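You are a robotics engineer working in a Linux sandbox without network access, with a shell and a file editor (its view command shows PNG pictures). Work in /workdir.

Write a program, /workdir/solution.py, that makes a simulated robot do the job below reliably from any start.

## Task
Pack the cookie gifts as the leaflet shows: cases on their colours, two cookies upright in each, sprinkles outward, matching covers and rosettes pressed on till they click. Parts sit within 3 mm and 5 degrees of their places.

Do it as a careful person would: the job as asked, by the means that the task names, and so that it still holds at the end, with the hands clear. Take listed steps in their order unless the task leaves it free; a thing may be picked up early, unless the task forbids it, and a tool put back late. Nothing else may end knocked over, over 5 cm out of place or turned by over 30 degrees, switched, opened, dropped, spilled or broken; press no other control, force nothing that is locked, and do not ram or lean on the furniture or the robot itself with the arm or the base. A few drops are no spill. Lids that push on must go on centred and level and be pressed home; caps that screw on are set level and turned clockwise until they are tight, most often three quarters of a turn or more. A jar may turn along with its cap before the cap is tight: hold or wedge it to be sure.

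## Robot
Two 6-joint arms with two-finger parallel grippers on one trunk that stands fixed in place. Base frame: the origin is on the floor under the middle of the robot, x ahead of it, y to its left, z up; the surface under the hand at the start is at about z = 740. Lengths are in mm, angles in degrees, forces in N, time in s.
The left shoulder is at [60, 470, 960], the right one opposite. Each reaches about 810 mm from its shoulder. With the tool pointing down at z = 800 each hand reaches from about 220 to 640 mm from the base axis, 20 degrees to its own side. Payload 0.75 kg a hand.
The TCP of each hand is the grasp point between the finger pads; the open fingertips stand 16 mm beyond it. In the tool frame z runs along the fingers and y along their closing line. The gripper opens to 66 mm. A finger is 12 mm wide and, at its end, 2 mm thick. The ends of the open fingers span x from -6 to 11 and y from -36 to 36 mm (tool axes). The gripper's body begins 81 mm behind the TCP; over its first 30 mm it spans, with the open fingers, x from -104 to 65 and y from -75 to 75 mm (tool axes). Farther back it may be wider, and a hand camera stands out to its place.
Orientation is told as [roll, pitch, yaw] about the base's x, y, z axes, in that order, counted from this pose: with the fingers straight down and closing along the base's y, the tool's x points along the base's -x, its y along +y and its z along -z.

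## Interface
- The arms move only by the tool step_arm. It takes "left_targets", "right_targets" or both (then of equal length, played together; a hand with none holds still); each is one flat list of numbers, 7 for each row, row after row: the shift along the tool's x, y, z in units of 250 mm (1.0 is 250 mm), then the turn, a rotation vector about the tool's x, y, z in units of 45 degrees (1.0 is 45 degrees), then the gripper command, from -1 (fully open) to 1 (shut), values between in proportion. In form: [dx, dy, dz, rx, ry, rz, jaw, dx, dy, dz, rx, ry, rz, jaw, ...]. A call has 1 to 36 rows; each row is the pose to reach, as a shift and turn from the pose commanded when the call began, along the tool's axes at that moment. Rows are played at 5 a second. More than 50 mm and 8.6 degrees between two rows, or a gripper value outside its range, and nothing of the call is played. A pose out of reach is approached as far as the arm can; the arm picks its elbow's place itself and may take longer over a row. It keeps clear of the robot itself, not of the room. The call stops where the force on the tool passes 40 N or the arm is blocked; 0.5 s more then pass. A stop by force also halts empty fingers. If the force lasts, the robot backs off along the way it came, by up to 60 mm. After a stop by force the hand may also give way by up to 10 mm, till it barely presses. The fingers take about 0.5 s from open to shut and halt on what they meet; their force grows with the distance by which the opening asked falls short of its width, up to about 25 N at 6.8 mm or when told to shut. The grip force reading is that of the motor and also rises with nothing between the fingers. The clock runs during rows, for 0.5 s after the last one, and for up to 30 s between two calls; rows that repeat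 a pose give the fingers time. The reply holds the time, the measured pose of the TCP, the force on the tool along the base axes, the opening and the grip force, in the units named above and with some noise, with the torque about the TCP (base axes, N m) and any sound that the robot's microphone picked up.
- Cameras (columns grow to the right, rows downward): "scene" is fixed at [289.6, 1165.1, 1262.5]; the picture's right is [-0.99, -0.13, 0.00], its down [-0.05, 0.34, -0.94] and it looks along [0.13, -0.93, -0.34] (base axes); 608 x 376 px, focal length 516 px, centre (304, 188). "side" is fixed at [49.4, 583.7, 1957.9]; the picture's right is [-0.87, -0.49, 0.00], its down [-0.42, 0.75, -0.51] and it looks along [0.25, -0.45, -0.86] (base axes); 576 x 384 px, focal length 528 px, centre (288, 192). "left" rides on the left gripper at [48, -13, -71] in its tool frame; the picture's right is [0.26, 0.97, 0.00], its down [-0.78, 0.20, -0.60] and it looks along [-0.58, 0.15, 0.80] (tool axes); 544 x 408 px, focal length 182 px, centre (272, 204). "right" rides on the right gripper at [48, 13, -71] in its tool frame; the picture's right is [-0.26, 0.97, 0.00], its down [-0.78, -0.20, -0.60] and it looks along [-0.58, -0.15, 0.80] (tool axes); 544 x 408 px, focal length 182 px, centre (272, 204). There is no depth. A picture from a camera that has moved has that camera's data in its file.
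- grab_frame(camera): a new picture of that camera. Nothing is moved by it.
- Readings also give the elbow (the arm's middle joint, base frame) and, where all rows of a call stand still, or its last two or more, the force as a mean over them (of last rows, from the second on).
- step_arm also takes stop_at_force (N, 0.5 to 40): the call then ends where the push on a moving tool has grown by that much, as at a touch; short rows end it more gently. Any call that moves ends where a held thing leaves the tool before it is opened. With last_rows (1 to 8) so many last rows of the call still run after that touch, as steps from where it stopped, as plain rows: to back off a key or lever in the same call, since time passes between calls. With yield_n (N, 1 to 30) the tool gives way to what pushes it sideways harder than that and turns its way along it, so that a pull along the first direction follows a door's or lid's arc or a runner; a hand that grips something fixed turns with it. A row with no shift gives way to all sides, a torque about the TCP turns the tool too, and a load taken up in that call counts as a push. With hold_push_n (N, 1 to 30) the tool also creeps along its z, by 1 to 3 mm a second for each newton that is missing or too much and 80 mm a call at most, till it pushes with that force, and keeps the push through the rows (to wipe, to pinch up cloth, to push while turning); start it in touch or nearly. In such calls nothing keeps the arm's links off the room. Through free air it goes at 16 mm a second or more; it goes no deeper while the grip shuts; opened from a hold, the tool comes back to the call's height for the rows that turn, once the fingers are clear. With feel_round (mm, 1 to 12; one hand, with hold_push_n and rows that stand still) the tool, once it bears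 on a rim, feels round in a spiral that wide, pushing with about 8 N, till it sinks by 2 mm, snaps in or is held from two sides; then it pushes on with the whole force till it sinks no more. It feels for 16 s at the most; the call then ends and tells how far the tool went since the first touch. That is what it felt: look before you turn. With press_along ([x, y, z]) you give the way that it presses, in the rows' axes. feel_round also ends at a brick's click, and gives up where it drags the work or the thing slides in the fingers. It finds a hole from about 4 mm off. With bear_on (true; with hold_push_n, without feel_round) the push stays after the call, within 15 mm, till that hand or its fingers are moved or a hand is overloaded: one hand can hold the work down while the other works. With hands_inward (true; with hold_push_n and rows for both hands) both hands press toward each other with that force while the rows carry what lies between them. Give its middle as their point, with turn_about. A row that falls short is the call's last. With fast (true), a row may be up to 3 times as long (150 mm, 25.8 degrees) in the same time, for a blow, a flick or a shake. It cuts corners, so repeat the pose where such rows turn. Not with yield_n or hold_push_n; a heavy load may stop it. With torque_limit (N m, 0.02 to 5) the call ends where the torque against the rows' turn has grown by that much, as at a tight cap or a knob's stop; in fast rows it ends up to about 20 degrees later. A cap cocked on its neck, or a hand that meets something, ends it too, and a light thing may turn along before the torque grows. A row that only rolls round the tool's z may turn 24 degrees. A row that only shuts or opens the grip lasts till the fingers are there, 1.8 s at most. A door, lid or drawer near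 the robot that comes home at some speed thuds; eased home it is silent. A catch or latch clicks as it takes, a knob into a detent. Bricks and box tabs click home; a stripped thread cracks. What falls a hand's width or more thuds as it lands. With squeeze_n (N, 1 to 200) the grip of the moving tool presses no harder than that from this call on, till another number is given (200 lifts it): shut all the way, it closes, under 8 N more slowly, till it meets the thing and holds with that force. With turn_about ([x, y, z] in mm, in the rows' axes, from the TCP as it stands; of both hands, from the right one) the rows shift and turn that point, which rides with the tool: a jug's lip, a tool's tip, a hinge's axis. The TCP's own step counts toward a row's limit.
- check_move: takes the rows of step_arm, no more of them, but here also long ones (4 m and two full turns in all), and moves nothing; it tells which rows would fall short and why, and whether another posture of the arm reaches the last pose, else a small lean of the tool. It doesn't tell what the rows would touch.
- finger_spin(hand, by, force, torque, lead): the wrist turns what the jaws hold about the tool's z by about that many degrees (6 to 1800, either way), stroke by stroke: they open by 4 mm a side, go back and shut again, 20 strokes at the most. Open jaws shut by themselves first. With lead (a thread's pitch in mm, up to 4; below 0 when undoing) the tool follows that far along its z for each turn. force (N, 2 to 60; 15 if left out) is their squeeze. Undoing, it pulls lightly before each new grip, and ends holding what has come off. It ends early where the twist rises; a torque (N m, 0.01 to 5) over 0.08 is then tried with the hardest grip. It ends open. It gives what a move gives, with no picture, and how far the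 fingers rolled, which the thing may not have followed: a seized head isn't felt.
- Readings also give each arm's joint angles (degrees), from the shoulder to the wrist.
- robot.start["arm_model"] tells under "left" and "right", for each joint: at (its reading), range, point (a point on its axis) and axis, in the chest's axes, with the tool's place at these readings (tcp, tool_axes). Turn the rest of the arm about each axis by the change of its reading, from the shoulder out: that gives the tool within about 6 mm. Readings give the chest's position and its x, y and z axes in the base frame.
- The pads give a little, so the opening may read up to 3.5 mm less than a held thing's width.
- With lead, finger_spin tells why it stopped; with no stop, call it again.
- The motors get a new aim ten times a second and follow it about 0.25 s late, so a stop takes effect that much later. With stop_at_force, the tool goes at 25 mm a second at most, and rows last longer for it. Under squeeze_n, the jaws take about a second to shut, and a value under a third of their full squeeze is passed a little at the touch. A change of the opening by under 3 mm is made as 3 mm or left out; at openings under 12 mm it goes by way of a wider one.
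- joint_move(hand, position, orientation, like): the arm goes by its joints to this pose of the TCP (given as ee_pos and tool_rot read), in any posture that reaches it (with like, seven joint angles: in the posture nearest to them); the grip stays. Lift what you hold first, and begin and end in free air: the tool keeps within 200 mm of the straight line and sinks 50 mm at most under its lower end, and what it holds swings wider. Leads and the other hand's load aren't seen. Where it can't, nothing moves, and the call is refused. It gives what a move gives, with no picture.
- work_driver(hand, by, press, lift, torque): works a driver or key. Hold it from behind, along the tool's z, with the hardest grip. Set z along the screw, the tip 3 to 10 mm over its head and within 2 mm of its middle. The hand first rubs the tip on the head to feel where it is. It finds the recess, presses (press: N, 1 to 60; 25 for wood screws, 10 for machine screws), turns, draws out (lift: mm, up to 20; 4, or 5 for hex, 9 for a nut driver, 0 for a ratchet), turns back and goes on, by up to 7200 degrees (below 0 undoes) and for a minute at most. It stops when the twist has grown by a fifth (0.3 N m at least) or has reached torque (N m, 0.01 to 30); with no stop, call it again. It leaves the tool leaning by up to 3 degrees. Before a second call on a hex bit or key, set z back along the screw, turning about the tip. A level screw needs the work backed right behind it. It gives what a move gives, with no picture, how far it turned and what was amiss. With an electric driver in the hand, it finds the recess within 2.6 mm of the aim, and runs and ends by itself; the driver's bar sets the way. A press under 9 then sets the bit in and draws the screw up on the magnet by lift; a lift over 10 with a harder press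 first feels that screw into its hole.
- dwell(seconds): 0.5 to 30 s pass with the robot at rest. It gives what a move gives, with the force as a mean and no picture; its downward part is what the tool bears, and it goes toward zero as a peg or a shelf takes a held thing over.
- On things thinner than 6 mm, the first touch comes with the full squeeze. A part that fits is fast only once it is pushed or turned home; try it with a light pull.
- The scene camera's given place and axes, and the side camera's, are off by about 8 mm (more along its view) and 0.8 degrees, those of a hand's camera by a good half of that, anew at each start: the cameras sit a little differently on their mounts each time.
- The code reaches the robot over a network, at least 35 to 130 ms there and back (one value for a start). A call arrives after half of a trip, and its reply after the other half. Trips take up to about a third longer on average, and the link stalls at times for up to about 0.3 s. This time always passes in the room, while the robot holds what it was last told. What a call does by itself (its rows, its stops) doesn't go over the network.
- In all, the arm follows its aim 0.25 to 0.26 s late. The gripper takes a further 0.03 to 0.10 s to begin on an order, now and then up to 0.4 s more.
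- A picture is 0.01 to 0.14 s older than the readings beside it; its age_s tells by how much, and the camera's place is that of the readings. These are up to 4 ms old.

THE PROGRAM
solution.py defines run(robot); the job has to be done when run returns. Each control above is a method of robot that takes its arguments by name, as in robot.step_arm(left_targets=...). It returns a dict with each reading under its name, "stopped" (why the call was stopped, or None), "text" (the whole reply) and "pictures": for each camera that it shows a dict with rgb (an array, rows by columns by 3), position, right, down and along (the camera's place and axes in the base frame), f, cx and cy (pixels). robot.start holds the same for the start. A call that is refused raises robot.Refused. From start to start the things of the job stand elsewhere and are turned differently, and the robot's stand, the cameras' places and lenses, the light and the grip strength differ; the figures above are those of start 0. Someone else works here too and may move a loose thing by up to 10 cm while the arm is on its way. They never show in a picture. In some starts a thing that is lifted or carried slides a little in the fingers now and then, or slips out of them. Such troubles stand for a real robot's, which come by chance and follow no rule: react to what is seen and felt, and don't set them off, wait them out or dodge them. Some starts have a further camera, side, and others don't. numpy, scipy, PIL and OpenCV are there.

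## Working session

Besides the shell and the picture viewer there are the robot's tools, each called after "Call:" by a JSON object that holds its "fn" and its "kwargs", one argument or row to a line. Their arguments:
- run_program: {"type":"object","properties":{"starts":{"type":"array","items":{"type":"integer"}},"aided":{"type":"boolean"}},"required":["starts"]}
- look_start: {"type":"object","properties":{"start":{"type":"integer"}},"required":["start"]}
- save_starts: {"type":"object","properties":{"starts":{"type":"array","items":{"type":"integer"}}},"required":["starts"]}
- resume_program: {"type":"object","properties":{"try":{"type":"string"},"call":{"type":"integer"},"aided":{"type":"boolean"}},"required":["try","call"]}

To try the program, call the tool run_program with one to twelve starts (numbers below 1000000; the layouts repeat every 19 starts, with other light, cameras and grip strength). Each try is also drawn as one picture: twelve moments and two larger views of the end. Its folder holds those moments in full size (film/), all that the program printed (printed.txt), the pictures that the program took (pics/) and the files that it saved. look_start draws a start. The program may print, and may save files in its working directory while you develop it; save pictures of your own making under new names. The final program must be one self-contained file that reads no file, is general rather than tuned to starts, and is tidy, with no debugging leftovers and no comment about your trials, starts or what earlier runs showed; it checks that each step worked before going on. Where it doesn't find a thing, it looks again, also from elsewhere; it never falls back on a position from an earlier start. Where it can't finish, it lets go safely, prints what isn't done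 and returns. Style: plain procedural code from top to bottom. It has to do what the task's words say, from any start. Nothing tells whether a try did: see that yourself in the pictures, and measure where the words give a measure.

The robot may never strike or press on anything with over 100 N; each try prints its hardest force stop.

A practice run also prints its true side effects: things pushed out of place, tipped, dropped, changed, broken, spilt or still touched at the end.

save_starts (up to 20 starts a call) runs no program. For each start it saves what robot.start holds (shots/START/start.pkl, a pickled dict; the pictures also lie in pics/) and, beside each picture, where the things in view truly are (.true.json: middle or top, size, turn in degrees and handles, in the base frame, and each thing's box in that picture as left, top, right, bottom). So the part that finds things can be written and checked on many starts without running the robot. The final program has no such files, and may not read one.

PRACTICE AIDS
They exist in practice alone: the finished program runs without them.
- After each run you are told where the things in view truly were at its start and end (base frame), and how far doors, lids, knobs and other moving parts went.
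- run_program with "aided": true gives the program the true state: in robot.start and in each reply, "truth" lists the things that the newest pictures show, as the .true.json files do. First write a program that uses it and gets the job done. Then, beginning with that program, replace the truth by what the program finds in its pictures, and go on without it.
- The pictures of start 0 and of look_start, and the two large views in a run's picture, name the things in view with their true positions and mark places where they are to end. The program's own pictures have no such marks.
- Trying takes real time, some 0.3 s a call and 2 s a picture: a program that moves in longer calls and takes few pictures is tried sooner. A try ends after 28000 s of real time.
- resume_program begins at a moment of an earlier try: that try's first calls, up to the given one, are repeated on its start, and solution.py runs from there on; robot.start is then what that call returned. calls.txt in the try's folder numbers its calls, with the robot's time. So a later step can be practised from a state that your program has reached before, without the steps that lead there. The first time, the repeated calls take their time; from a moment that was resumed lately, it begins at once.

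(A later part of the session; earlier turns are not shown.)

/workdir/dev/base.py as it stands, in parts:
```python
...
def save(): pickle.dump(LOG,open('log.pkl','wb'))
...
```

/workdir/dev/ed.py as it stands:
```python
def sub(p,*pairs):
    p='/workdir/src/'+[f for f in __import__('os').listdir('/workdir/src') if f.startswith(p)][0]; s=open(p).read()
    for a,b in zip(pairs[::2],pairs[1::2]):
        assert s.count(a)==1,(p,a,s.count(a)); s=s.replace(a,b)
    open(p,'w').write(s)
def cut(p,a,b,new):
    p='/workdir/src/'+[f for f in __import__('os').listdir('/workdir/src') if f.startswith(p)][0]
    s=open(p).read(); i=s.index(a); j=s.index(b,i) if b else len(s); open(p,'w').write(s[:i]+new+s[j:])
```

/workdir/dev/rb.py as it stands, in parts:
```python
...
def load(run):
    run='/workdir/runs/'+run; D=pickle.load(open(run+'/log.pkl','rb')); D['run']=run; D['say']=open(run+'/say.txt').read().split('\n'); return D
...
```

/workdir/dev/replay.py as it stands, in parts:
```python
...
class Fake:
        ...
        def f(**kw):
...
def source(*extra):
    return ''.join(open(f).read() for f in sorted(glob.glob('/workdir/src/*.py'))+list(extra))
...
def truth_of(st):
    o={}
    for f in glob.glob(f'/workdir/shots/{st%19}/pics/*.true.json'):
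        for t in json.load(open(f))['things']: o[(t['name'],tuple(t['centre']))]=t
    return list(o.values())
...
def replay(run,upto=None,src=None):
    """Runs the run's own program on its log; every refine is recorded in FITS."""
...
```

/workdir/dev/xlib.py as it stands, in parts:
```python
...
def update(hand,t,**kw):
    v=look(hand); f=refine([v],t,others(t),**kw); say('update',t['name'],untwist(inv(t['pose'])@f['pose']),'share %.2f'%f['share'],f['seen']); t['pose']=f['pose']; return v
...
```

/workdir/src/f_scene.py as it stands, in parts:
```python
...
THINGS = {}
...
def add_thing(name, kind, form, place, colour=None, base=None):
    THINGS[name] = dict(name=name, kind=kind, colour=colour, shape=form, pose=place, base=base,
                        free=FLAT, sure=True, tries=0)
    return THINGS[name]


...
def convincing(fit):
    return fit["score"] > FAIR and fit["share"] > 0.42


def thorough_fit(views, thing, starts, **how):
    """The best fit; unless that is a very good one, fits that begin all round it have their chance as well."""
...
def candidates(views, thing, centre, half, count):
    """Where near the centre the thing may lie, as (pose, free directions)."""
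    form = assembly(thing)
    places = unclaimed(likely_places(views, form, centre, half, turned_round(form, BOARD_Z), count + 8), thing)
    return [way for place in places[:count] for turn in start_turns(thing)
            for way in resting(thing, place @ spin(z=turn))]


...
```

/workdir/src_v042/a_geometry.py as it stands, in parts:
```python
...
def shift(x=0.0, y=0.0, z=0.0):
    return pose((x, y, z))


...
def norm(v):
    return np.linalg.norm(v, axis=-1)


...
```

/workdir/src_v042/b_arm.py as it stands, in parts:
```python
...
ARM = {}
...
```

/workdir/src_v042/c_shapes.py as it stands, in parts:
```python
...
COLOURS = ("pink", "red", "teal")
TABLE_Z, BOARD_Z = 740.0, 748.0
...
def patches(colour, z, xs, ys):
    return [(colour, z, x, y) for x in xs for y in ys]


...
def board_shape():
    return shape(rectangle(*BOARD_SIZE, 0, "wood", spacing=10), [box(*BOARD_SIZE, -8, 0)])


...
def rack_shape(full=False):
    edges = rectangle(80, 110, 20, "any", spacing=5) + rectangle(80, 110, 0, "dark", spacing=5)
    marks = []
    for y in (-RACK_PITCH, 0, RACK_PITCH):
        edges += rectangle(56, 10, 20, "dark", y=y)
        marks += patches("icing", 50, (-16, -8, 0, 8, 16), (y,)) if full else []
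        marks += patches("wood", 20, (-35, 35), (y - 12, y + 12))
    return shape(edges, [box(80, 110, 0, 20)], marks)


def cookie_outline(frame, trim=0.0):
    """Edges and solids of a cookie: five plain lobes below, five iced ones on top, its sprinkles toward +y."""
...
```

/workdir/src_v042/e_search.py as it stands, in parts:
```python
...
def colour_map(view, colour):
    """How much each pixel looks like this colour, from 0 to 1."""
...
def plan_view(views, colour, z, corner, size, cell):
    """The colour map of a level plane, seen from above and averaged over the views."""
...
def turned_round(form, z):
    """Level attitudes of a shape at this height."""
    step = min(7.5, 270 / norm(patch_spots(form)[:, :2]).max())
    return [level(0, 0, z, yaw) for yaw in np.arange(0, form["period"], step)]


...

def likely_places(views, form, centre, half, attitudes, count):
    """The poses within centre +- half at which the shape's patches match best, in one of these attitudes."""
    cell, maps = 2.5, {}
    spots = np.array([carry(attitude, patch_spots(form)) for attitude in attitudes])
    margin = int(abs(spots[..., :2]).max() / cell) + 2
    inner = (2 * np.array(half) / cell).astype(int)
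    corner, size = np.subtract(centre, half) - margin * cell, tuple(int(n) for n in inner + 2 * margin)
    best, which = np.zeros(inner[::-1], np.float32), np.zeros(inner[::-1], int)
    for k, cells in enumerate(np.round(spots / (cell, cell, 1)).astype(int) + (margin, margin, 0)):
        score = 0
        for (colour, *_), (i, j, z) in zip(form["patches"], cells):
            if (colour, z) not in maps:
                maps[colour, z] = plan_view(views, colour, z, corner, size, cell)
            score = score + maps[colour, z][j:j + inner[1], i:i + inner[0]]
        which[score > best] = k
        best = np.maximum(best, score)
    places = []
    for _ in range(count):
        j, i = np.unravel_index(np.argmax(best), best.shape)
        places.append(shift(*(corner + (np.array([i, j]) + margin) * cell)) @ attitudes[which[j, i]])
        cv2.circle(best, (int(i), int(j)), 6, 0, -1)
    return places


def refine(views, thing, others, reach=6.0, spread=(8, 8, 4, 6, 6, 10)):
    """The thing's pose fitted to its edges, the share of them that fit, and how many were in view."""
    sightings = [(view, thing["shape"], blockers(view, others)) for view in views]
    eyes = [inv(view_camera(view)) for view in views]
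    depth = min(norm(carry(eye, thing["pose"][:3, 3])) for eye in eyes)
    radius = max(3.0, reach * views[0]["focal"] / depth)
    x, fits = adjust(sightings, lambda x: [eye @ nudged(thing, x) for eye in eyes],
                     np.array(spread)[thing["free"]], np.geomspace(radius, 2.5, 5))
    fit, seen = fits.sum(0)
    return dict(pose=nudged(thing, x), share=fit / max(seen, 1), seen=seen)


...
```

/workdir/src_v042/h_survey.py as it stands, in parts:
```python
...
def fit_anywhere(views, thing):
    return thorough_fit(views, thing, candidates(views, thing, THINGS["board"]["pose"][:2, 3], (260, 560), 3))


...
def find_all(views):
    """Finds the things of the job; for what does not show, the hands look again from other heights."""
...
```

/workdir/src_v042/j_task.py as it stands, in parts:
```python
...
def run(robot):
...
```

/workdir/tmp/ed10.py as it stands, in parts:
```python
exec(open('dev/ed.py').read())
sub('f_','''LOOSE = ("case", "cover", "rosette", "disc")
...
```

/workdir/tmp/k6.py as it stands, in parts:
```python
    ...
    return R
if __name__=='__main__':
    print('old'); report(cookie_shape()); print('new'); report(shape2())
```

```bash
cd /workdir && cat dev/cache_sv.py dev/replay.py dev/rb.py mk.sh; ls tmp/sv | head -80; cat tmp/sv.py; ls; cat dev/rec.py
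```

```text
# caches the calibrated first survey of runs
exec(open('/workdir/dev/replay.py').read()); exec(source())
os.makedirs('/workdir/tmp/sv',exist_ok=True)
for run in sys.argv[1:]:
    out='/workdir/tmp/sv/%s.pkl'%run
    if os.path.exists(out): continue
    try:
        F=Fake('/workdir/runs/'+run); start_arms(F); V=[]
        while len(V)<12:
            n,k,r=F.log[F.n]
            if n=='grab_frame': V.append(look(k['camera']))
            else:
                F.n+=1
                if 'left_width' in r: take_readings(r)
        THINGS.clear(); raw=[v['image'].astype(np.uint8) for v in V]; calibrate(V)
        pickle.dump(dict(ARM=ARM,board=THINGS['board']['pose'],views=[dict({k:x for k,x in v.items() if k not in('image','colours','mask')},png=cv2.imencode('.png',im)[1]) for v,im in zip(V,raw)]),open(out,'wb')); print(run,'ok',flush=True)
    except Exception as e: print(run,'ERR',repr(e)[:100],flush=True)
import pickle, numpy as np, cv2, glob, sys, os, json
np.set_printoptions(precision=2,suppress=True,linewidth=200)
class End(BaseException): pass
_IDX={}
def loadpic(run,n,c,meta):
    if run not in _IDX: _IDX[run]=[(f,json.load(open(f))) for f in sorted(glob.glob(run+'/pics/*.json'),key=lambda f:int(os.path.basename(f).split('_')[0])) if 'true' not in f]
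    f=[f for f,j in _IDX[run] if f.endswith(c+'.json') and np.allclose(j['position'],meta['position'],atol=.06) and abs(j.get('age_s',0)-meta.get('age_s',0))<6e-4]
    d=dict(meta); d['file']=f[0][:-5]+'.png'; d['rgb']=cv2.imread(d['file'])[...,::-1].copy(); return d
class Fake:
    class Refused(Exception): pass
    def __init__(s,run,hook=None):
        D=pickle.load(open(run+'/log.pkl','rb')); s.run=run; s.log=D['log']; s.n=0; s.hook=hook; s.snap=D['snap']; s.start=dict(D['start'])
        s.base=0
        if os.path.exists(run+'/calls.txt'): s.base=len(open(run+'/calls.txt').read().strip().split('\n'))-len(s.log)
        s.start['pictures']={c:loadpic(run,s.base,c,p) for c,p in s.start['pictures'].items() if c in('left','right') and not s.base}
    def __getattr__(s,name):
        def f(**kw):
            if s.n>=len(s.log): raise End('log ended')
            n,k,r=s.log[s.n]
            if n!=name: raise End(f'call {s.n+1}: {name} instead of {n}')
            s.n+=1; r=dict(r)
            if 'refused' in r: raise s.Refused(r['refused'])
            r['pictures']={c:loadpic(s.run,s.n+s.base,c,p) for c,p in r['pictures'].items()}
            if s.hook: s.hook(s.n,name,kw,r)
            return r
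        return f
def source(*extra):
    return ''.join(open(f).read() for f in sorted(glob.glob('/workdir/src/*.py'))+list(extra))
from PIL import Image
sys.path.insert(0,'/workdir/dev'); from mont import mont
def views_of(run):
    F=Fake(run); start_arms(F); V=[]
    while F.n<len(F.log):
        n,k,r=F.log[F.n]
        if n=='grab_frame': V.append(look(k['camera'])); V[-1]['n']=F.n
        else:
            F.n+=1
            if 'left_width' in r: take_readings(r)
    return F,V
def overlay(view,items,sc=2,mask=False,col=(0,0,255)):
    im=cv2.resize(np.clip(view['image'],0,255).astype(np.uint8),None,fx=sc,fy=sc,interpolation=cv2.INTER_CUBIC)
    if mask: m=cv2.resize(finger_mask(view),None,fx=sc,fy=sc)>.5; im[m,1]=im[m,1]//2+60
    for form,seen,solids in items:
        for u in outline(view,form,seen,solids)[1]: cv2.circle(im,tuple(int(v) for v in np.round((u+.5)*sc*4-2)),4,col,-1,cv2.LINE_AA,2)
    return im
def truth_of(st):
    o={}
    for f in glob.glob(f'/workdir/shots/{st%19}/pics/*.true.json'):
        for t in json.load(open(f))['things']: o[(t['name'],tuple(t['centre']))]=t
    return list(o.values())
TXT=[]
def say(*a): TXT.append(' '.join(str(x) for x in a))
def snap(tag): pass
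def replay(run,upto=None,src=None):
    """Runs the run's own program on its log; every refine is recorded in FITS."""
    global FITS,F
    s=src or open(run+'/solution.py').read().split('# ======== development wrapper')[0]; exec(s,globals()); FITS=[]; F=Fake(run); rf=refine; lk=look; ROBOT['truth']=None
    if upto: F.log=F.log[:upto]
    def refine2(views,thing,oth,*a,**k):
        f=rf(views,thing,oth,*a,**k); FITS.append(dict(n=views[-1].get('n'),views=views,thing=dict(thing),others=[dict(o) for o in oth],fit=f)); return f
    def look2(h): v=lk(h); v['n']=F.n; VIEWS[F.n]=v; return v
    globals().update(refine=refine2,look=look2,VIEWS={})
    try: globals()['run'](F)
    except End as e: print('replay:',e)
    globals().update(refine=rf,look=lk)
def showfit(n,sc=1.4,crop=(0,0,544,300)):
    v=VIEWS[n]; it=[(f['thing']['shape'],inv(view_camera(v))@f['fit']['pose'],blockers(v,f['others'])) for f in FITS if f['n']==n]
    im=overlay(v,it,sc); c=[int(x*sc) for x in crop]; return im[c[1]:c[3],c[0]:c[2]]
def truth(*a): pass
# rebuild the state at a logged single-view fit
import sys,re; sys.path.insert(0,'/workdir/dev')
exec(open('/workdir/dev/replay.py').read()); exec(source())
_SH={}
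def shp(name):
    k=name.split()
    if k[0]=='stand': key=('stand',None)
    elif k[0] in('cookie','rosette','rack','board'): key=(k[0],None)
    else: key=(k[1],k[0])
    if key not in _SH: _SH[key]=globals()[key[0]+'_shape'](*([key[1]] if key[1] else []))
    return key+(_SH[key],)
def load(run):
    run='/workdir/runs/'+run; D=pickle.load(open(run+'/log.pkl','rb')); D['run']=run; D['say']=open(run+'/say.txt').read().split('\n'); return D
def rebuild(D,f):
    THINGS.clear()
    for name,(T,base) in f['things'].items():
        kind,colour,form=shp(name); add_thing(name,kind,form,T.copy(),colour,base)
    v=f['view']; h=v['hand']; name,kw,r=D["log"][f["n"]-1]; p=loadpic(D["run"],f["n"],h,r['pictures'][h])
    ARM[h]=dict(offset=inverse(h,v['tool'])-v['q'],mount=inv(v['tool'])@v['camera'])
    return dict(hand=h,q=v['q'],image=p['rgb'].astype(np.float32)*v['gain'].astype(np.float32),focal=p['f'],centre=np.array([p['cx'],p['cy']])-.5,fingers=fingers_shape(v['width']))
def calls_with(D,pat):
    return [(int(m[1]),l) for l in D['say'] for m in [re.match(r'\[(\d+)\]',l)] if m and re.search(pat,l)]
#!/bin/bash
# usage: mk.sh extra files...
cd /workdir; cat src/*.py "$@" dev/rec.py > solution.py; python -m py_compile solution.py && wc -l solution.py
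022_start19.pkl
022_start20.pkl
022_start21.pkl
022_start22.pkl
022_start23.pkl
022_start24.pkl
022_start29.pkl
022_start30.pkl
025_start25.pkl
025_start26.pkl
025_start27.pkl
025_start28.pkl
025_start31.pkl
025_start32.pkl
025_start33.pkl
025_start34.pkl
025_start35.pkl
025_start36.pkl
025_start37.pkl
025_start49.pkl
026_start0.pkl
026_start1.pkl
026_start2.pkl
026_start3.pkl
026_start4.pkl
026_start5.pkl
026_start6.pkl
026_start7.pkl
026_start8.pkl
026_start9.pkl
029_start0.pkl
029_start29.pkl
029_start3.pkl
029_start34.pkl
029_start5.pkl
029_start6.pkl
035_start57.pkl
035_start58.pkl
035_start59.pkl
035_start60.pkl
035_start61.pkl
035_start62.pkl
035_start63.pkl
035_start64.pkl
042_start100.pkl
042_start101.pkl
042_start102.pkl
042_start103.pkl
042_start104.pkl
042_start105.pkl
042_start106.pkl
042_start107.pkl
042_start108.pkl
042_start109.pkl
exec(open('/workdir/dev/replay.py').read())
for run in sys.argv[1:]:
    src=source()+'''
def run(robot):
    start_arms(robot); look_round()
'''
    TXT.clear(); replay('/workdir/runs/'+run,src=src)
    print(run,len(THINGS),F.n,' '.join('%s %s/%s'%(t.split()[1][:4],t.split('share ')[1][2:4],t.split('col ')[1][2:4]) for t in TXT if t.startswith('fit rack')),sum('BAD' in t for t in TXT),flush=True)
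__pycache__
dev
mk.sh
pics
runs
shots
solution.py
src
src_v025
src_v026b
src_v029
src_v034
src_v042
start0
sy.sh
tmp


# ======== development wrapper
import pickle as _pk, copy as _cp, time as _tm, builtins as _bi, traceback as _tb
_LOG=[]; _SNAP={}; _TXT=[]
def say(*a): _TXT.append('[%d] '%len(_LOG)+' '.join(str(x) for x in a))
class _Rec:
    def __init__(s,r): s._r=r; s.start=r.start; s.Refused=r.Refused
    def __getattr__(s,n):
        def f(**kw):
            try: r=getattr(s._r,n)(**kw)
            except s.Refused as e:
                _LOG.append((n,kw,{'refused':str(e)})); raise
            d={k:v for k,v in r.items() if k!='pictures'}; d['pictures']={c:{k:v for k,v in p.items() if k!='rgb'} for c,p in r.get('pictures',{}).items()}
            _LOG.append((n,kw,d))
            if 'truth' in r: ROBOT['truth']=r['truth']
            return r
        return f
def snap(tag):
    _SNAP[len(_LOG)]=(tag,_pk.dumps({k:globals()[k] for k in STATE_NAMES if k in globals()}))
STATE_NAMES=['ARM','THINGS','WORK']
_main=run; _FITS=[]; _look=look; _best=best_fit
def look(h): v=_look(h); v['n']=len(_LOG); v['width']=ARM[h]['width']; return v
def best_fit(views,thing,starts,*a,**k):
    f=_best(views,thing,starts,*a,**k); v=views[-1]
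    if len(views)==1 and 'pose' in f: _FITS.append(dict(n=v['n'],name=thing['name'],kind=thing['kind'],colour=thing['colour'],held='held' in thing,base=thing['base'],pose=f['pose'],start=thing['pose'],score=f['score'],
        view=dict(hand=v['hand'],q=v['q'],width=v['width'],camera=view_camera(v),tool=view_tool(v),gain=ARM[v['hand']]['gain']),things={t['name']:(t['pose'],t['base']) for t in THINGS.values()}))
    return f
def reshape(t): t['shape']=globals()[t['kind']+'_shape'](*([t['colour']] if t['colour'] else []))
def run(robot):
    np.set_printoptions(precision=2,suppress=True,linewidth=200)
    ROBOT['truth']=robot.start.get('truth')
    try: _main(_Rec(robot))
    except Exception: print(_tb.format_exc()[-400:])
    finally:
        st={k:v for k,v in robot.start.items() if k!='pictures'}; st['pictures']={c:{k:v for k,v in p.items() if k!='rgb'} for c,p in robot.start.get('pictures',{}).items()}
        _pk.dump(dict(start=st,log=_LOG,snap=_SNAP,fits=_FITS),open('log.pkl','wb')); open('say.txt','w').write('\n'.join(_TXT)+'\n')
def truth(thing, base):
    if not ROBOT.get('truth'): return
    def one(t):
        ts=[u for u in ROBOT['truth'] if t['kind'] in u['name'].split()[-1] and (t['colour'] or '') in u['name']]
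        return min(ts,key=lambda u:norm(np.array(u['centre'][:2])-t['pose'][:2,3])) if ts else None
    a,b=one(thing),one(base)
    if a and b: say('     true', carry(inv(level(*b['centre'],b['yaw'])),a['centre']).round(1), 'yaw %.1f tilt %s'%(wrap(a['yaw']-b['yaw'],180),a['tilt']))
```

```bash
cd /workdir && cat > dev/svlib.py <<'EOF'
exec(open('/workdir/dev/replay.py').read()); exec(source())
def load_sv(run):
    D=pickle.load(open('/workdir/tmp/sv/%s.pkl'%run,'rb')); ARM.clear(); ARM.update(D['ARM']); THINGS.clear()
    add_thing("board","board",board_shape(),D['board'])
    V=[]
    for v in D['views']:
        v=dict(v); v['image']=cv2.imdecode(v.pop('png'),1).astype(np.float32)*ARM[v['hand']]['gain'].astype(np.float32); V.append(v)
    return V
RUNS=sorted(f[:-4] for f in os.listdir('/workdir/tmp/sv'))
def start_of(run): return int(run.split('start')[1])
EOF
python - <<'EOF'
exec(open('/workdir/dev/svlib.py').read())
for t in truth_of(10): print(t['name'],t['centre'],t.get('yaw'))
EOF
```

```text
gift display stand [426.0, 62.0, 758.0] 176.0
pink cookie case [338.0, -142.0, 760.0] -80.0
gift cookie [461.0, 222.0, 780.0] -90.0
gift cookie [461.0, -238.0, 780.0] -90.0
red cookie case [602.0, -35.0, 760.0] 8.0
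gift cookie [497.0, 222.0, 780.0] -90.0
gift cookie [497.0, -238.0, 780.0] -90.0
teal cookie case [345.0, 214.0, 760.0] -7.0
gift cookie [533.0, 222.0, 780.0] -90.0
gift cookie [533.0, -238.0, 780.0] -90.0
pink striped cover [532.0, -379.0, 774.0] -11.0
gold rosette [348.0, 282.0, 755.0] 102.0
red striped cover [655.0, -318.0, 772.0] -168.0
gold rosette [483.0, 299.0, 755.0] 88.0
teal striped cover [357.0, -335.0, 774.0] -141.0
gold rosette [365.0, 340.0, 755.0] 127.0
```

```bash
cd /workdir && cat > tmp/rank.py <<'EOF'
exec(open('/workdir/dev/svlib.py').read())
def truths(st):
    T=truth_of(st); o={}
    o['stand']=[t['centre'] for t in T if 'stand' in t['name']]
    ck=np.array([t['centre'] for t in T if t['name']=='gift cookie'])
    mids=[]
    for c in ck:
        if np.sum(norm(ck-c)<45)==3: mids.append(c)
    o['rack']=mids
    for c in COLOURS:
        o[c+' case']=[t['centre'] for t in T if t['name']==c+' cookie case']
        o[c+' cover']=[t['centre'] for t in T if t['name']==c+' striped cover']
    o['rosette']=[t['centre'] for t in T if 'rosette' in t['name']]
    return o
if __name__=='__main__':
  for run in RUNS[int(sys.argv[1])::2]:
    V=load_sv(run); tr=truths(start_of(run)); out=[]
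    for name,cs in tr.items():
        form=rack_shape(True) if name=='rack' else globals()[name.split()[-1]+'_shape'](*name.split()[:-1])
        P=likely_places(V,form,THINGS['board']['pose'][:2,3],(260,560),turned_round(form,BOARD_Z),40)
        P=np.array([p[:2,3] for p in P]); rs=[]
        for c in cs:
            d=np.flatnonzero(norm(P-c[:2])<13); rs.append(d[0] if len(d) else 99)
        out.append(name.replace(' ','_')[:7]+' '+','.join(map(str,sorted(rs))))
    print(run,' | '.join(out),flush=True)
EOF
(OMP_NUM_THREADS=1 python tmp/rank.py 0 > tmp/r0.txt &  OMP_NUM_THREADS=1 python tmp/rank.py 1 > tmp/r1.txt; wait); cat tmp/r0.txt tmp/r1.txt | sort
```

```text
022_start19 stand 0 | rack 0,1 | pink_ca 0 | pink_co 0 | red_cas 0 | red_cov 0 | teal_ca 0 | teal_co 0 | rosette 0,1,2
022_start20 stand 0 | rack 0,1 | pink_ca 0 | pink_co 0 | red_cas 0 | red_cov 0 | teal_ca 0 | teal_co 0 | rosette 0,1,2
022_start21 stand 0 | rack 0,1 | pink_ca 0 | pink_co 0 | red_cas 0 | red_cov 0 | teal_ca 0 | teal_co 0 | rosette 0,1,10
022_start22 stand 0 | rack 0,1 | pink_ca 0 | pink_co 1 | red_cas 0 | red_cov 0 | teal_ca 0 | teal_co 0 | rosette 0,1,2
022_start23 stand 0 | rack 0,1 | pink_ca 0 | pink_co 0 | red_cas 0 | red_cov 0 | teal_ca 0 | teal_co 0 | rosette 0,1,2
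022_start24 stand 0 | rack 0,1 | pink_ca 0 | pink_co 0 | red_cas 0 | red_cov 0 | teal_ca 0 | teal_co 0 | rosette 0,1,2
022_start29 stand 0 | rack 0,1 | pink_ca 0 | pink_co 0 | red_cas 0 | red_cov 0 | teal_ca 0 | teal_co 0 | rosette 0,1,2
022_start30 stand 0 | rack 0,2 | pink_ca 0 | pink_co 0 | red_cas 0 | red_cov 0 | teal_ca 0 | teal_co 0 | rosette 0,1,2
025_start25 stand 0 | rack 0,1 | pink_ca 0 | pink_co 0 | red_cas 0 | red_cov 0 | teal_ca 0 | teal_co 0 | rosette 0,1,2
025_start26 stand 0 | rack 0,1 | pink_ca 0 | pink_co 0 | red_cas 0 | red_cov 0 | teal_ca 0 | teal_co 0 | rosette 0,1,2
025_start27 stand 0 | rack 0,1 | pink_ca 0 | pink_co 0 | red_cas 0 | red_cov 0 | teal_ca 0 | teal_co 0 | rosette 0,1,3
025_start28 stand 0 | rack 0,1 | pink_ca 0 | pink_co 0 | red_cas 0 | red_cov 0 | teal_ca 0 | teal_co 0 | rosette 0,1,2
025_start31 stand 0 | rack 0,1 | pink_ca 0 | pink_co 0 | red_cas 0 | red_cov 0 | teal_ca 0 | teal_co 0 | rosette 0,1,2
025_start32 stand 0 | rack 0,2 | pink_ca 0 | pink_co 0 | red_cas 0 | red_cov 0 | teal_ca 0 | teal_co 0 | rosette 0,1,2
025_start33 stand 0 | rack 0,1 | pink_ca 0 | pink_co 0 | red_cas 0 | red_cov 0 | teal_ca 0 | teal_co 0 | rosette 0,1,2
025_start34 stand 0 | rack 0,1 | pink_ca 0 | pink_co 0 | red_cas 0 | red_cov 37 | teal_ca 0 | teal_co 1 | rosette 0,1,2
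025_start35 stand 0 | rack 0,1 | pink_ca 0 | pink_co 0 | red_cas 0 | red_cov 0 | teal_ca 0 | teal_co 0 | rosette 0,1,2
025_start36 stand 0 | rack 0,1 | pink_ca 0 | pink_co 0 | red_cas 0 | red_cov 0 | teal_ca 0 | teal_co 0 | rosette 0,1,2
025_start37 stand 0 | rack 0,1 | pink_ca 0 | pink_co 0 | red_cas 0 | red_cov 0 | teal_ca 0 | teal_co 0 | rosette 0,1,2
025_start49 stand 0 | rack 0,2 | pink_ca 0 | pink_co 0 | red_cas 0 | red_cov 0 | teal_ca 0 | teal_co 0 | rosette 0,1,2
026_start0 stand 0 | rack 0,1 | pink_ca 0 | pink_co 0 | red_cas 0 | red_cov 0 | teal_ca 0 | teal_co 0 | rosette 0,1,2
026_start1 stand 0 | rack 0,1 | pink_ca 0 | pink_co 0 | red_cas 0 | red_cov 0 | teal_ca 0 | teal_co 0 | rosette 0,1,2
026_start2 stand 0 | rack 0,1 | pink_ca 0 | pink_co 0 | red_cas 0 | red_cov 0 | teal_ca 0 | teal_co 0 | rosette 0,1,2
026_start3 stand 0 | rack 0,1 | pink_ca 0 | pink_co 1 | red_cas 0 | red_cov 0 | teal_ca 0 | teal_co 0 | rosette 0,1,2
026_start4 stand 0 | rack 0,1 | pink_ca 0 | pink_co 0 | red_cas 0 | red_cov 0 | teal_ca 0 | teal_co 0 | rosette 0,1,2
026_start5 stand 0 | rack 0,1 | pink_ca 0 | pink_co 0 | red_cas 0 | red_cov 0 | teal_ca 0 | teal_co 0 | rosette 0,1,2
026_start6 stand 0 | rack 0,1 | pink_ca 0 | pink_co 0 | red_cas 0 | red_cov 0 | teal_ca 0 | teal_co 0 | rosette 0,1,2
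026_start7 stand 0 | rack 0,1 | pink_ca 0 | pink_co 0 | red_cas 0 | red_cov 0 | teal_ca 0 | teal_co 0 | rosette 0,1,2
026_start8 stand 0 | rack 0,1 | pink_ca 0 | pink_co 0 | red_cas 0 | red_cov 0 | teal_ca 0 | teal_co 0 | rosette 0,1,2
026_start9 stand 0 | rack 0,1 | pink_ca 0 | pink_co 0 | red_cas 0 | red_cov 0 | teal_ca 0 | teal_co 0 | rosette 0,1,2
029_start0 stand 0 | rack 0,1 | pink_ca 0 | pink_co 0 | red_cas 0 | red_cov 0 | teal_ca 0 | teal_co 0 | rosette 0,1,2
029_start29 stand 0 | rack 0,1 | pink_ca 0 | pink_co 0 | red_cas 0 | red_cov 0 | teal_ca 0 | teal_co 0 | rosette 0,1,2
029_start3 stand 0 | rack 0,1 | pink_ca 0 | pink_co 0 | red_cas 0 | red_cov 0 | teal_ca 0 | teal_co 0 | rosette 0,1,2
029_start34 stand 0 | rack 0,1 | pink_ca 0 | pink_co 0 | red_cas 0 | red_cov 38 | teal_ca 0 | teal_co 4 | rosette 0,1,2
029_start5 stand 0 | rack 0,1 | pink_ca 0 | pink_co 0 | red_cas 0 | red_cov 0 | teal_ca 0 | teal_co 0 | rosette 0,1,2
029_start6 stand 0 | rack 0,1 | pink_ca 0 | pink_co 0 | red_cas 0 | red_cov 0 | teal_ca 0 | teal_co 0 | rosette 0,1,2
035_start57 stand 0 | rack 2,4 | pink_ca 0 | pink_co 0 | red_cas 0 | red_cov 0 | teal_ca 0 | teal_co 0 | rosette 0,1,2
035_start58 stand 0 | rack 0,1 | pink_ca 0 | pink_co 0 | red_cas 0 | red_cov 0 | teal_ca 0 | teal_co 0 | rosette 0,1,2
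035_start59 stand 0 | rack 0,1 | pink_ca 0 | pink_co 0 | red_cas 0 | red_cov 0 | teal_ca 0 | teal_co 0 | rosette 0,1,2
035_start60 stand 0 | rack 0,1 | pink_ca 0 | pink_co 1 | red_cas 0 | red_cov 0 | teal_ca 0 | teal_co 0 | rosette 0,1,2
035_start61 stand 0 | rack 0,1 | pink_ca 0 | pink_co 0 | red_cas 0 | red_cov 0 | teal_ca 0 | teal_co 0 | rosette 0,1,2
035_start62 stand 0 | rack 0,1 | pink_ca 0 | pink_co 0 | red_cas 0 | red_cov 0 | teal_ca 0 | teal_co 0 | rosette 0,1,2
035_start63 stand 0 | rack 0,1 | pink_ca 0 | pink_co 0 | red_cas 0 | red_cov 0 | teal_ca 0 | teal_co 0 | rosette 0,1,2
035_start64 stand 0 | rack 0,1 | pink_ca 0 | pink_co 0 | red_cas 0 | red_cov 0 | teal_ca 0 | teal_co 0 | rosette 0,1,2
042_start100 stand 0 | rack 0,1 | pink_ca 0 | pink_co 0 | red_cas 0 | red_cov 0 | teal_ca 0 | teal_co 0 | rosette 0,1,2
042_start101 stand 0 | rack 0,5 | pink_ca 0 | pink_co 0 | red_cas 0 | red_cov 0 | teal_ca 0 | teal_co 0 | rosette 0,1,2
042_start102 stand 0 | rack 0,1 | pink_ca 0 | pink_co 0 | red_cas 0 | red_cov 0 | teal_ca 0 | teal_co 0 | rosette 0,1,2
042_start103 stand 0 | rack 0,1 | pink_ca 0 | pink_co 0 | red_cas 0 | red_cov 0 | teal_ca 0 | teal_co 0 | rosette 0,1,2
042_start104 stand 0 | rack 0,1 | pink_ca 0 | pink_co 0 | red_cas 0 | red_cov 0 | teal_ca 0 | teal_co 0 | rosette 0,1,2
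042_start105 stand 0 | rack 0,19 | pink_ca 0 | pink_co 0 | red_cas 0 | red_cov 0 | teal_ca 0 | teal_co 0 | rosette 0,1,2
042_start106 stand 0 | rack 0,1 | pink_ca 0 | pink_co 0 | red_cas 0 | red_cov 0 | teal_ca 0 | teal_co 0 | rosette 0,1,2
042_start107 stand 0 | rack 0,1 | pink_ca 0 | pink_co 0 | red_cas 0 | red_cov 0 | teal_ca 0 | teal_co 0 | rosette 0,1,5
042_start108 stand 0 | rack 0,5 | pink_ca 0 | pink_co 0 | red_cas 0 | red_cov 0 | teal_ca 0 | teal_co 0 | rosette 0,1,2
042_start109 stand 0 | rack 0,1 | pink_ca 0 | pink_co 0 | red_cas 0 | red_cov 0 | teal_ca 0 | teal_co 0 | rosette 0,1,2
```

```bash
cd /workdir && cat > tmp/pv.py <<'EOF'
import sys; exec(open('/workdir/tmp/rank.py').read().split("if __name__")[0])
def plan_rgb(views,z,corner,size,cell):
    ch=[]
    for k in range(3):
        for v in views: colour_map(v,'white'); v['colours']['c%d'%k]=v['image'][...,k].copy()/255
        ch.append(plan_view(views,'c%d'%k,z,corner,size,cell))
    return np.clip(np.stack(ch,-1)*255,0,255).astype(np.uint8)
rows=[]
for run in ['042_start105','042_start108','035_start57','042_start101','042_start100']:
    V=load_sv(run); tr=truths(start_of(run)); row=[]
    for c in tr['rack']:
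        for z in (768,798):
            row.append(plan_rgb(V,z,np.array(c[:2])-90,(180,180),1.0))
        m=plan_view(V,'pale',798,np.array(c[:2])-90,(180,180),1.0); row.append(np.repeat((m*255).astype(np.uint8)[...,None],3,2))
        m=plan_view(V,'pale',768,np.array(c[:2])-90,(180,180),1.0); row.append(np.repeat((m*255).astype(np.uint8)[...,None],3,2))
    rows.append(np.hstack(row))
Image.fromarray(np.vstack(rows)).save('tmp/pv1.png')
EOF
python tmp/pv.py
```

```text
(no output)
```

View /workdir/tmp/pv1.png

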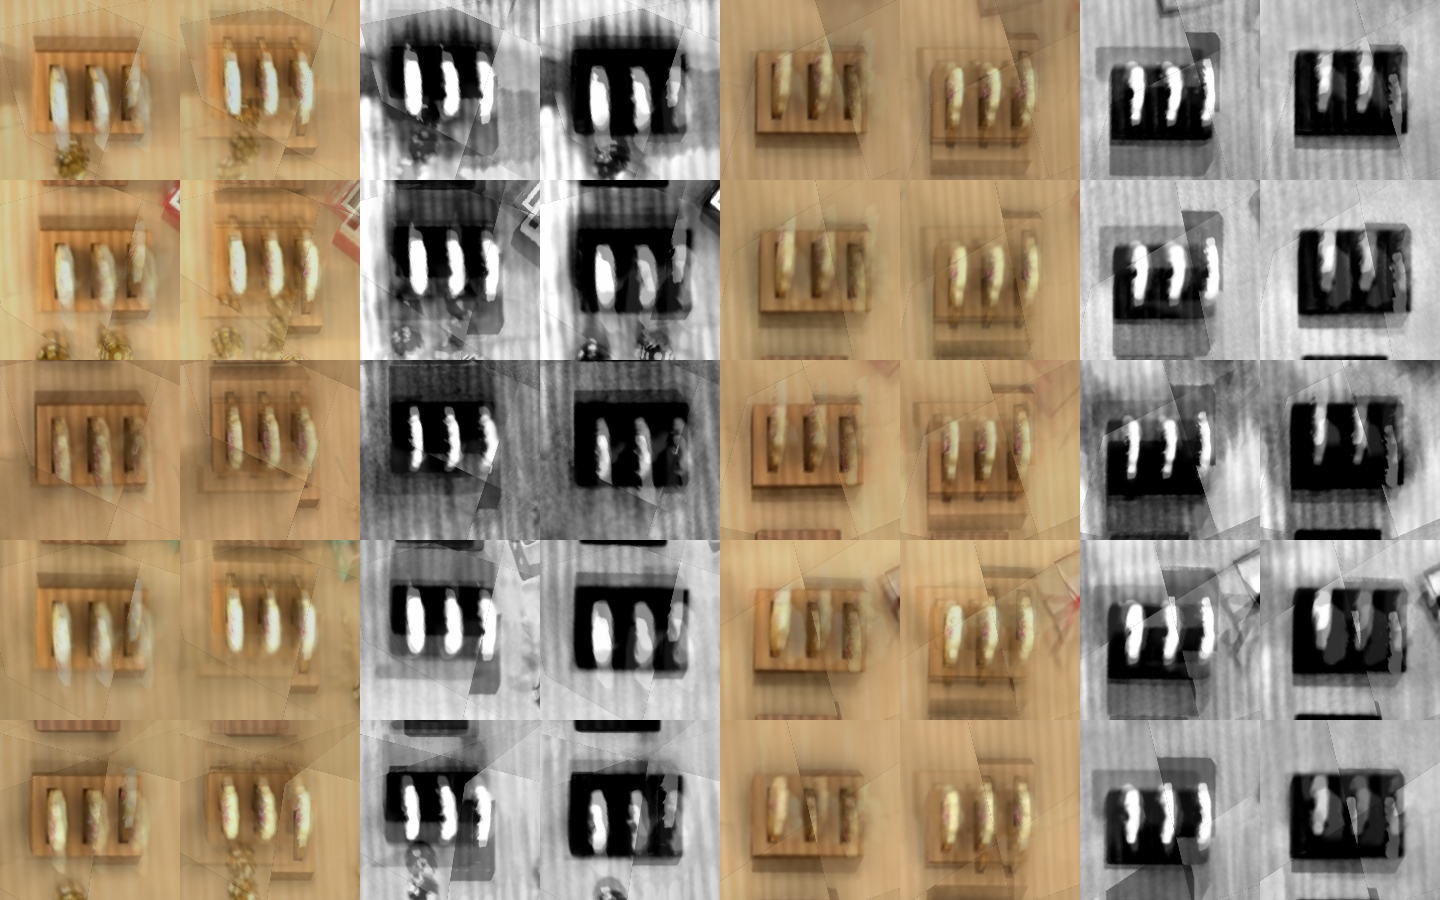

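```bash
cd /workdir && python - <<'EOF'
exec(open('dev/ed.py').read())
sub('c_','''        marks += patches("icing", 50, (-16, -8, 0, 8, 16), (y,)) if full else []
        marks += patches("wood", 20, (-35, 35), (y - 12, y + 12))
''','''        marks += patches("wood", 20, (-35, 35), (y - 12, y + 12))
        if full:
            marks += patches("pale", 50, (-16, -8, 0, 8, 16), (y,))
            marks += patches("not pale", 50, (-8, 8), (y - 12, y + 12))
''')
EOF
sed -i 's/for name,cs in tr.items():/for name,cs in [(k,c) for k,c in tr.items() if len(sys.argv)<3 or sys.argv[2] in k]:/' tmp/rank.py
(OMP_NUM_THREADS=1 python tmp/rank.py 0 rack > tmp/r0.txt &  OMP_NUM_THREADS=1 python tmp/rank.py 1 rack > tmp/r1.txt; wait); cat tmp/r0.txt tmp/r1.txt | sort | grep -v "0,1$"; cat tmp/r0.txt tmp/r1.txt | wc -l
```

```text
022_start19 rack 1,2
022_start20 rack 0,5
025_start34 rack 0,3
026_start0 rack 1,6
026_start1 rack 0,6
026_start2 rack 0,2
026_start8 rack 1,2
029_start0 rack 1,5
029_start34 rack 0,2
035_start59 rack 0,2
035_start60 rack 0,2
54
```

```bash
cd /workdir && cat > tmp/rk2.py <<'EOF'
import sys; exec(open('/workdir/tmp/rank.py').read().split("if __name__")[0])
src=open('/workdir/src/e_search.py').read()
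s=src[src.index('def likely_places'):src.index('def refine(')].replace('def likely_places','def lp2').replace('places.append(shift(*(corner + (np.array([i, j]) + margin) * cell)) @ attitudes[which[j, i]])','places.append(np.r_[corner + (np.array([i, j]) + margin) * cell,best[j,i]/len(form["patches"])])')
exec(s)
def variant(k):
    m=[]
    for y in (-36,0,36):
        m+=patches("pale",50,(-16,-8,0,8,16),(y,))
        if k==0: m+=patches("wood",20,(-35,35),(y-12,y+12))+patches("not pale",50,(-8,8),(y-12,y+12))
        if k==1: m+=patches("wood",20,(-35,35),(y-12,y+12))+patches("not pale",20,(-35,35),(y-12,y+12))
        if k==2: m+=patches("wood",20,(-35,35),(y-12,y+12))+patches("not pale",20,(-33,-15,15,33),(y-14,y+14))
        if k==3: m+=patches("wood",50,(-8,8),(y-12,y+12))+patches("not pale",20,(-35,35),(y-12,y+12))
        if k==4: m+=patches("wood",20,(-35,35),(y-12,y+12))+patches("not pale",20,(-35,35),(y,))+patches("not pale",50,(0,),(y-12,y+12))+patches("pale",45,(-20,-12,12,20),(y,))
    return dict(rack_shape(),patches=m)
for run in RUNS[int(sys.argv[1])::2]:
    V=load_sv(run); cs=truths(start_of(run))['rack']; out=[]
    for k in range(5):
        form=variant(k); P=np.array(lp2(V,form,THINGS['board']['pose'][:2,3],(260,560),turned_round(form,BOARD_Z),25))
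        tv=[max([p[2] for p in P if norm(p[:2]-c[:2])<13],default=0) for c in cs]
        fl=[p for p in P if min(norm(p[:2]-c[:2]) for c in cs)>50]; f=max(fl,key=lambda p:p[2]) if fl else np.zeros(3)
        out.append('%+.2f(%4d,%4d)'%(min(tv)-f[2],f[0],f[1]))
    print(run[:12].ljust(12),*out,flush=True)
EOF
(OMP_NUM_THREADS=1 python tmp/rk2.py 0 > tmp/r0.txt &  OMP_NUM_THREADS=1 python tmp/rk2.py 1 > tmp/r1.txt; wait); cat tmp/r0.txt tmp/r1.txt | sort | awk 'NR%3==0' ; cat tmp/r0.txt tmp/r1.txt | python -c "
import sys,re,numpy as np
A=np.array([[float(x) for x in re.findall(r'([+-]\d\.\d\d)\(',l)] for l in sys.stdin]); print(A.min(0),np.percentile(A,10,axis=0),A.mean(0))"
```

```text
022_start21  +0.15( 421, 137) +0.15( 389,-190) +0.16( 479,-185) +0.17( 389,-187) +0.13( 341,-410)
022_start24  +0.12( 419, 210) +0.16( 494, 152) +0.15( 424, 215) +0.16( 412, 235) +0.16( 562, 215)
025_start25  +0.11( 427, 200) +0.16( 430, 203) +0.14( 427, 205) +0.14( 427, 198) +0.14( 395,-366)
025_start28  +0.14( 378, 159) +0.16( 378, 161) +0.16( 378, 156) +0.16( 396,-198) +0.14( 373, 166)
025_start33  +0.13( 420,-153) +0.16( 425,-166) +0.14( 425,-166) +0.15( 425,-166) +0.11( 370,-221)
025_start36  +0.15( 413,-236) +0.16( 416,-236) +0.12( 416,-233) +0.16( 413,-238) +0.12( 486,-348)
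026_start0   +0.08( 424,-248) +0.16( 424,-250) +0.08( 424,-253) +0.16( 424,-253) +0.16( 362,-305)
026_start3   +0.12( 428, 156) +0.16( 431, 163) +0.14( 486,-161) +0.16( 431, 163) +0.16( 428, 166)
026_start6   +0.08( 427, 200) +0.15( 570, 203) +0.15( 430, 203) +0.16( 427, 200) +0.12( 380,-376)
026_start9   +0.15( 375,-305) +0.16( 375,-297) +0.16( 378, 159) +0.16( 375,-297) +0.14( 248, 267)
029_start3   +0.12( 428, 158) +0.16( 430, 165) +0.14( 485,-161) +0.17( 430, 165) +0.16( 428, 165)
029_start6   +0.08( 427, 198) +0.15( 570, 203) +0.15( 492,-116) +0.15( 427, 201) +0.12( 380,-376)
035_start59  +0.09( 420, 137) +0.16( 420, 137) +0.15( 480,-177) +0.16( 418, 144) +0.13( 340,-410)
035_start62  +0.13( 420, 208) +0.18( 420, 218) +0.16( 425, 213) +0.18( 412, 233) +0.17( 562, 211)
042_start100 +0.11( 422, 207) +0.17( 497, 154) +0.15( 425, 217) +0.16( 407, 207) +0.17( 420, 219)
042_start103 +0.11( 427, 205) +0.15( 427, 205) +0.15( 427, 205) +0.16( 427, 205) +0.15( 424, 202)
042_start106 +0.16( 375, 357) +0.12( 245, 107) +0.17( 325, 119) +0.16( 457, 167) +0.14( 237, 127)
042_start109 +0.12( 420,-166) +0.15( 498,-106) +0.16( 423,-163) +0.14( 498,-106) +0.13( 420,-166)
[0.04 0.1  0.08 0.14 0.11] [0.083 0.13  0.13  0.15  0.12 ] [0.11314815 0.15333333 0.14703704 0.16111111 0.14425926]
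```

```bash
cd /workdir && python - <<'EOF'
exec(open('dev/ed.py').read())
sub('c_','''        marks += patches("wood", 20, (-35, 35), (y - 12, y + 12))
        if full:
            marks += patches("pale", 50, (-16, -8, 0, 8, 16), (y,))
            marks += patches("not pale", 50, (-8, 8), (y - 12, y + 12))
''','''        marks += patches("not pale" if full else "wood", 20, (-35, 35), (y - 12, y + 12))
        if full:
            marks += patches("pale", 50, (-16, -8, 0, 8, 16), (y,)) + patches("wood", 50, (-8, 8), (y - 12, y + 12))
''')
sub('h_','''    return thorough_fit(views, thing, candidates(views, thing, THINGS["board"]["pose"][:2, 3], (260, 560), 3))
''','''    for count in (3, 20):
        fit = thorough_fit(views, thing, candidates(views, thing, THINGS["board"]["pose"][:2, 3], (260, 560), count))
        if convincing(fit):
            break
    return fit
''')
EOF
cat > tmp/fa.py <<'EOF'
import sys,time; exec(open('/workdir/tmp/rank.py').read().split("if __name__")[0])
def look_over(spot): TXT.append('LOOKOVER'); return V
def survey(lift=0): TXT.append('SURVEY'); return []
for run in RUNS[int(sys.argv[1])::2]:
    V=load_sv(run); tr=truths(start_of(run)); TXT.clear(); t0=time.process_time(); find_all(V); out=[]
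    for t in THINGS.values():
        if t['kind'] in ('board','cookie'): continue
        cs=tr[t['name'] if t['colour'] else t['kind']]; d=min(norm(t['pose'][:2,3]-c[:2]) for c in cs)
        if d>12: out.append('%s off %.0f'%(t['name'],d))
    print(run,len(THINGS),'%.0fs'%(time.process_time()-t0),' '.join('%s/%s'%(t.split('share ')[1][2:4],t.split('col ')[1][2:4]) for t in TXT if t.startswith('fit rack')),[t[:20] for t in TXT if 'BAD' in t or t in('LOOKOVER','SURVEY')],out,flush=True)
EOF
(OMP_NUM_THREADS=1 python tmp/fa.py 0 > tmp/r0.txt &  OMP_NUM_THREADS=1 python tmp/fa.py 1 > tmp/r1.txt; wait); cat tmp/r0.txt tmp/r1.txt | sort
```

```text
022_start19 19 17s 76/97 79/94 [] []
022_start20 19 21s 79/95 77/97 [] []
022_start21 19 23s 82/93 72/96 [] []
022_start22 19 21s 79/94 73/97 [] []
022_start23 19 19s 79/97 74/93 [] []
022_start24 19 23s 76/96 73/95 [] []
022_start29 19 16s 84/96 85/94 [] []
022_start30 19 19s 75/96 67/98 [] []
025_start25 19 17s 80/97 79/94 [] []
025_start26 19 16s 80/97 80/95 [] []
025_start27 19 19s 70/95 68/95 [] []
025_start28 19 17s 78/97 68/97 [] []
025_start31 19 17s 72/96 67/96 [] []
025_start32 19 17s 75/94 66/95 [] []
025_start33 19 18s 76/97 77/95 [] []
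025_start34 19 16s 80/95 79/95 [] []
025_start35 19 17s 76/96 77/93 [] []
025_start36 19 17s 80/94 76/95 [] []
025_start37 19 18s 76/94 73/94 [] []
025_start49 19 19s 65/95 59/98 [] []
026_start0 19 15s 80/97 79/94 [] []
026_start1 19 20s 78/97 76/93 [] []
026_start2 19 18s 79/95 71/98 [] []
026_start3 19 18s 73/97 74/95 [] []
026_start4 19 17s 82/97 77/95 [] []
026_start5 19 21s 77/94 75/96 [] []
026_start6 18 47s 70/94 67/95 ['fit teal cover [ 348', 'LOOKOVER', 'fit teal cover [ 347', 'SURVEY', 'fit teal cover [ 348', 'LOOKOVER', 'fit teal cover [ 347', 'SURVEY', 'fit teal cover [ 348', 'LOOKOVER', 'fit teal cover [ 347'] []
026_start7 19 16s 76/97 75/94 [] []
026_start8 19 19s 73/95 74/94 [] []
026_start9 19 17s 78/95 69/96 [] []
029_start0 19 18s 79/96 80/94 [] []
029_start29 19 16s 84/95 85/94 [] []
029_start3 19 19s 75/97 73/96 [] []
029_start34 19 20s 80/95 79/95 [] []
029_start5 19 23s 79/95 76/96 [] []
029_start6 18 51s 71/94 69/95 ['fit teal cover [ 348', 'LOOKOVER', 'fit teal cover [ 346', 'SURVEY', 'fit teal cover [ 348', 'LOOKOVER', 'fit teal cover [ 346', 'SURVEY', 'fit teal cover [ 348', 'LOOKOVER', 'fit teal cover [ 346'] []
035_start57 19 18s 81/97 81/90 [] []
035_start58 19 20s 71/97 67/94 [] []
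035_start59 19 19s 76/94 72/97 [] []
035_start60 19 21s 80/95 75/98 [] []
035_start61 19 18s 80/98 79/95 [] []
035_start62 19 22s 79/96 73/95 [] []
035_start63 19 18s 80/96 81/94 [] []
035_start64 19 20s 70/97 64/95 [] []
042_start100 19 22s 74/94 74/94 [] []
042_start101 19 22s 72/91 60/94 [] []
042_start102 19 20s 74/97 73/94 [] []
042_start103 19 21s 77/96 76/94 [] []
042_start104 19 21s 74/97 64/98 [] []
042_start105 19 23s 81/94 66/94 [] []
042_start106 19 20s 71/96 69/97 [] []
042_start107 19 20s 72/96 67/95 [] []
042_start108 19 20s 75/93 61/94 [] []
042_start109 19 23s 73/97 71/95 [] []
The teal cover is not to be found.
The teal cover is not to be found.
```

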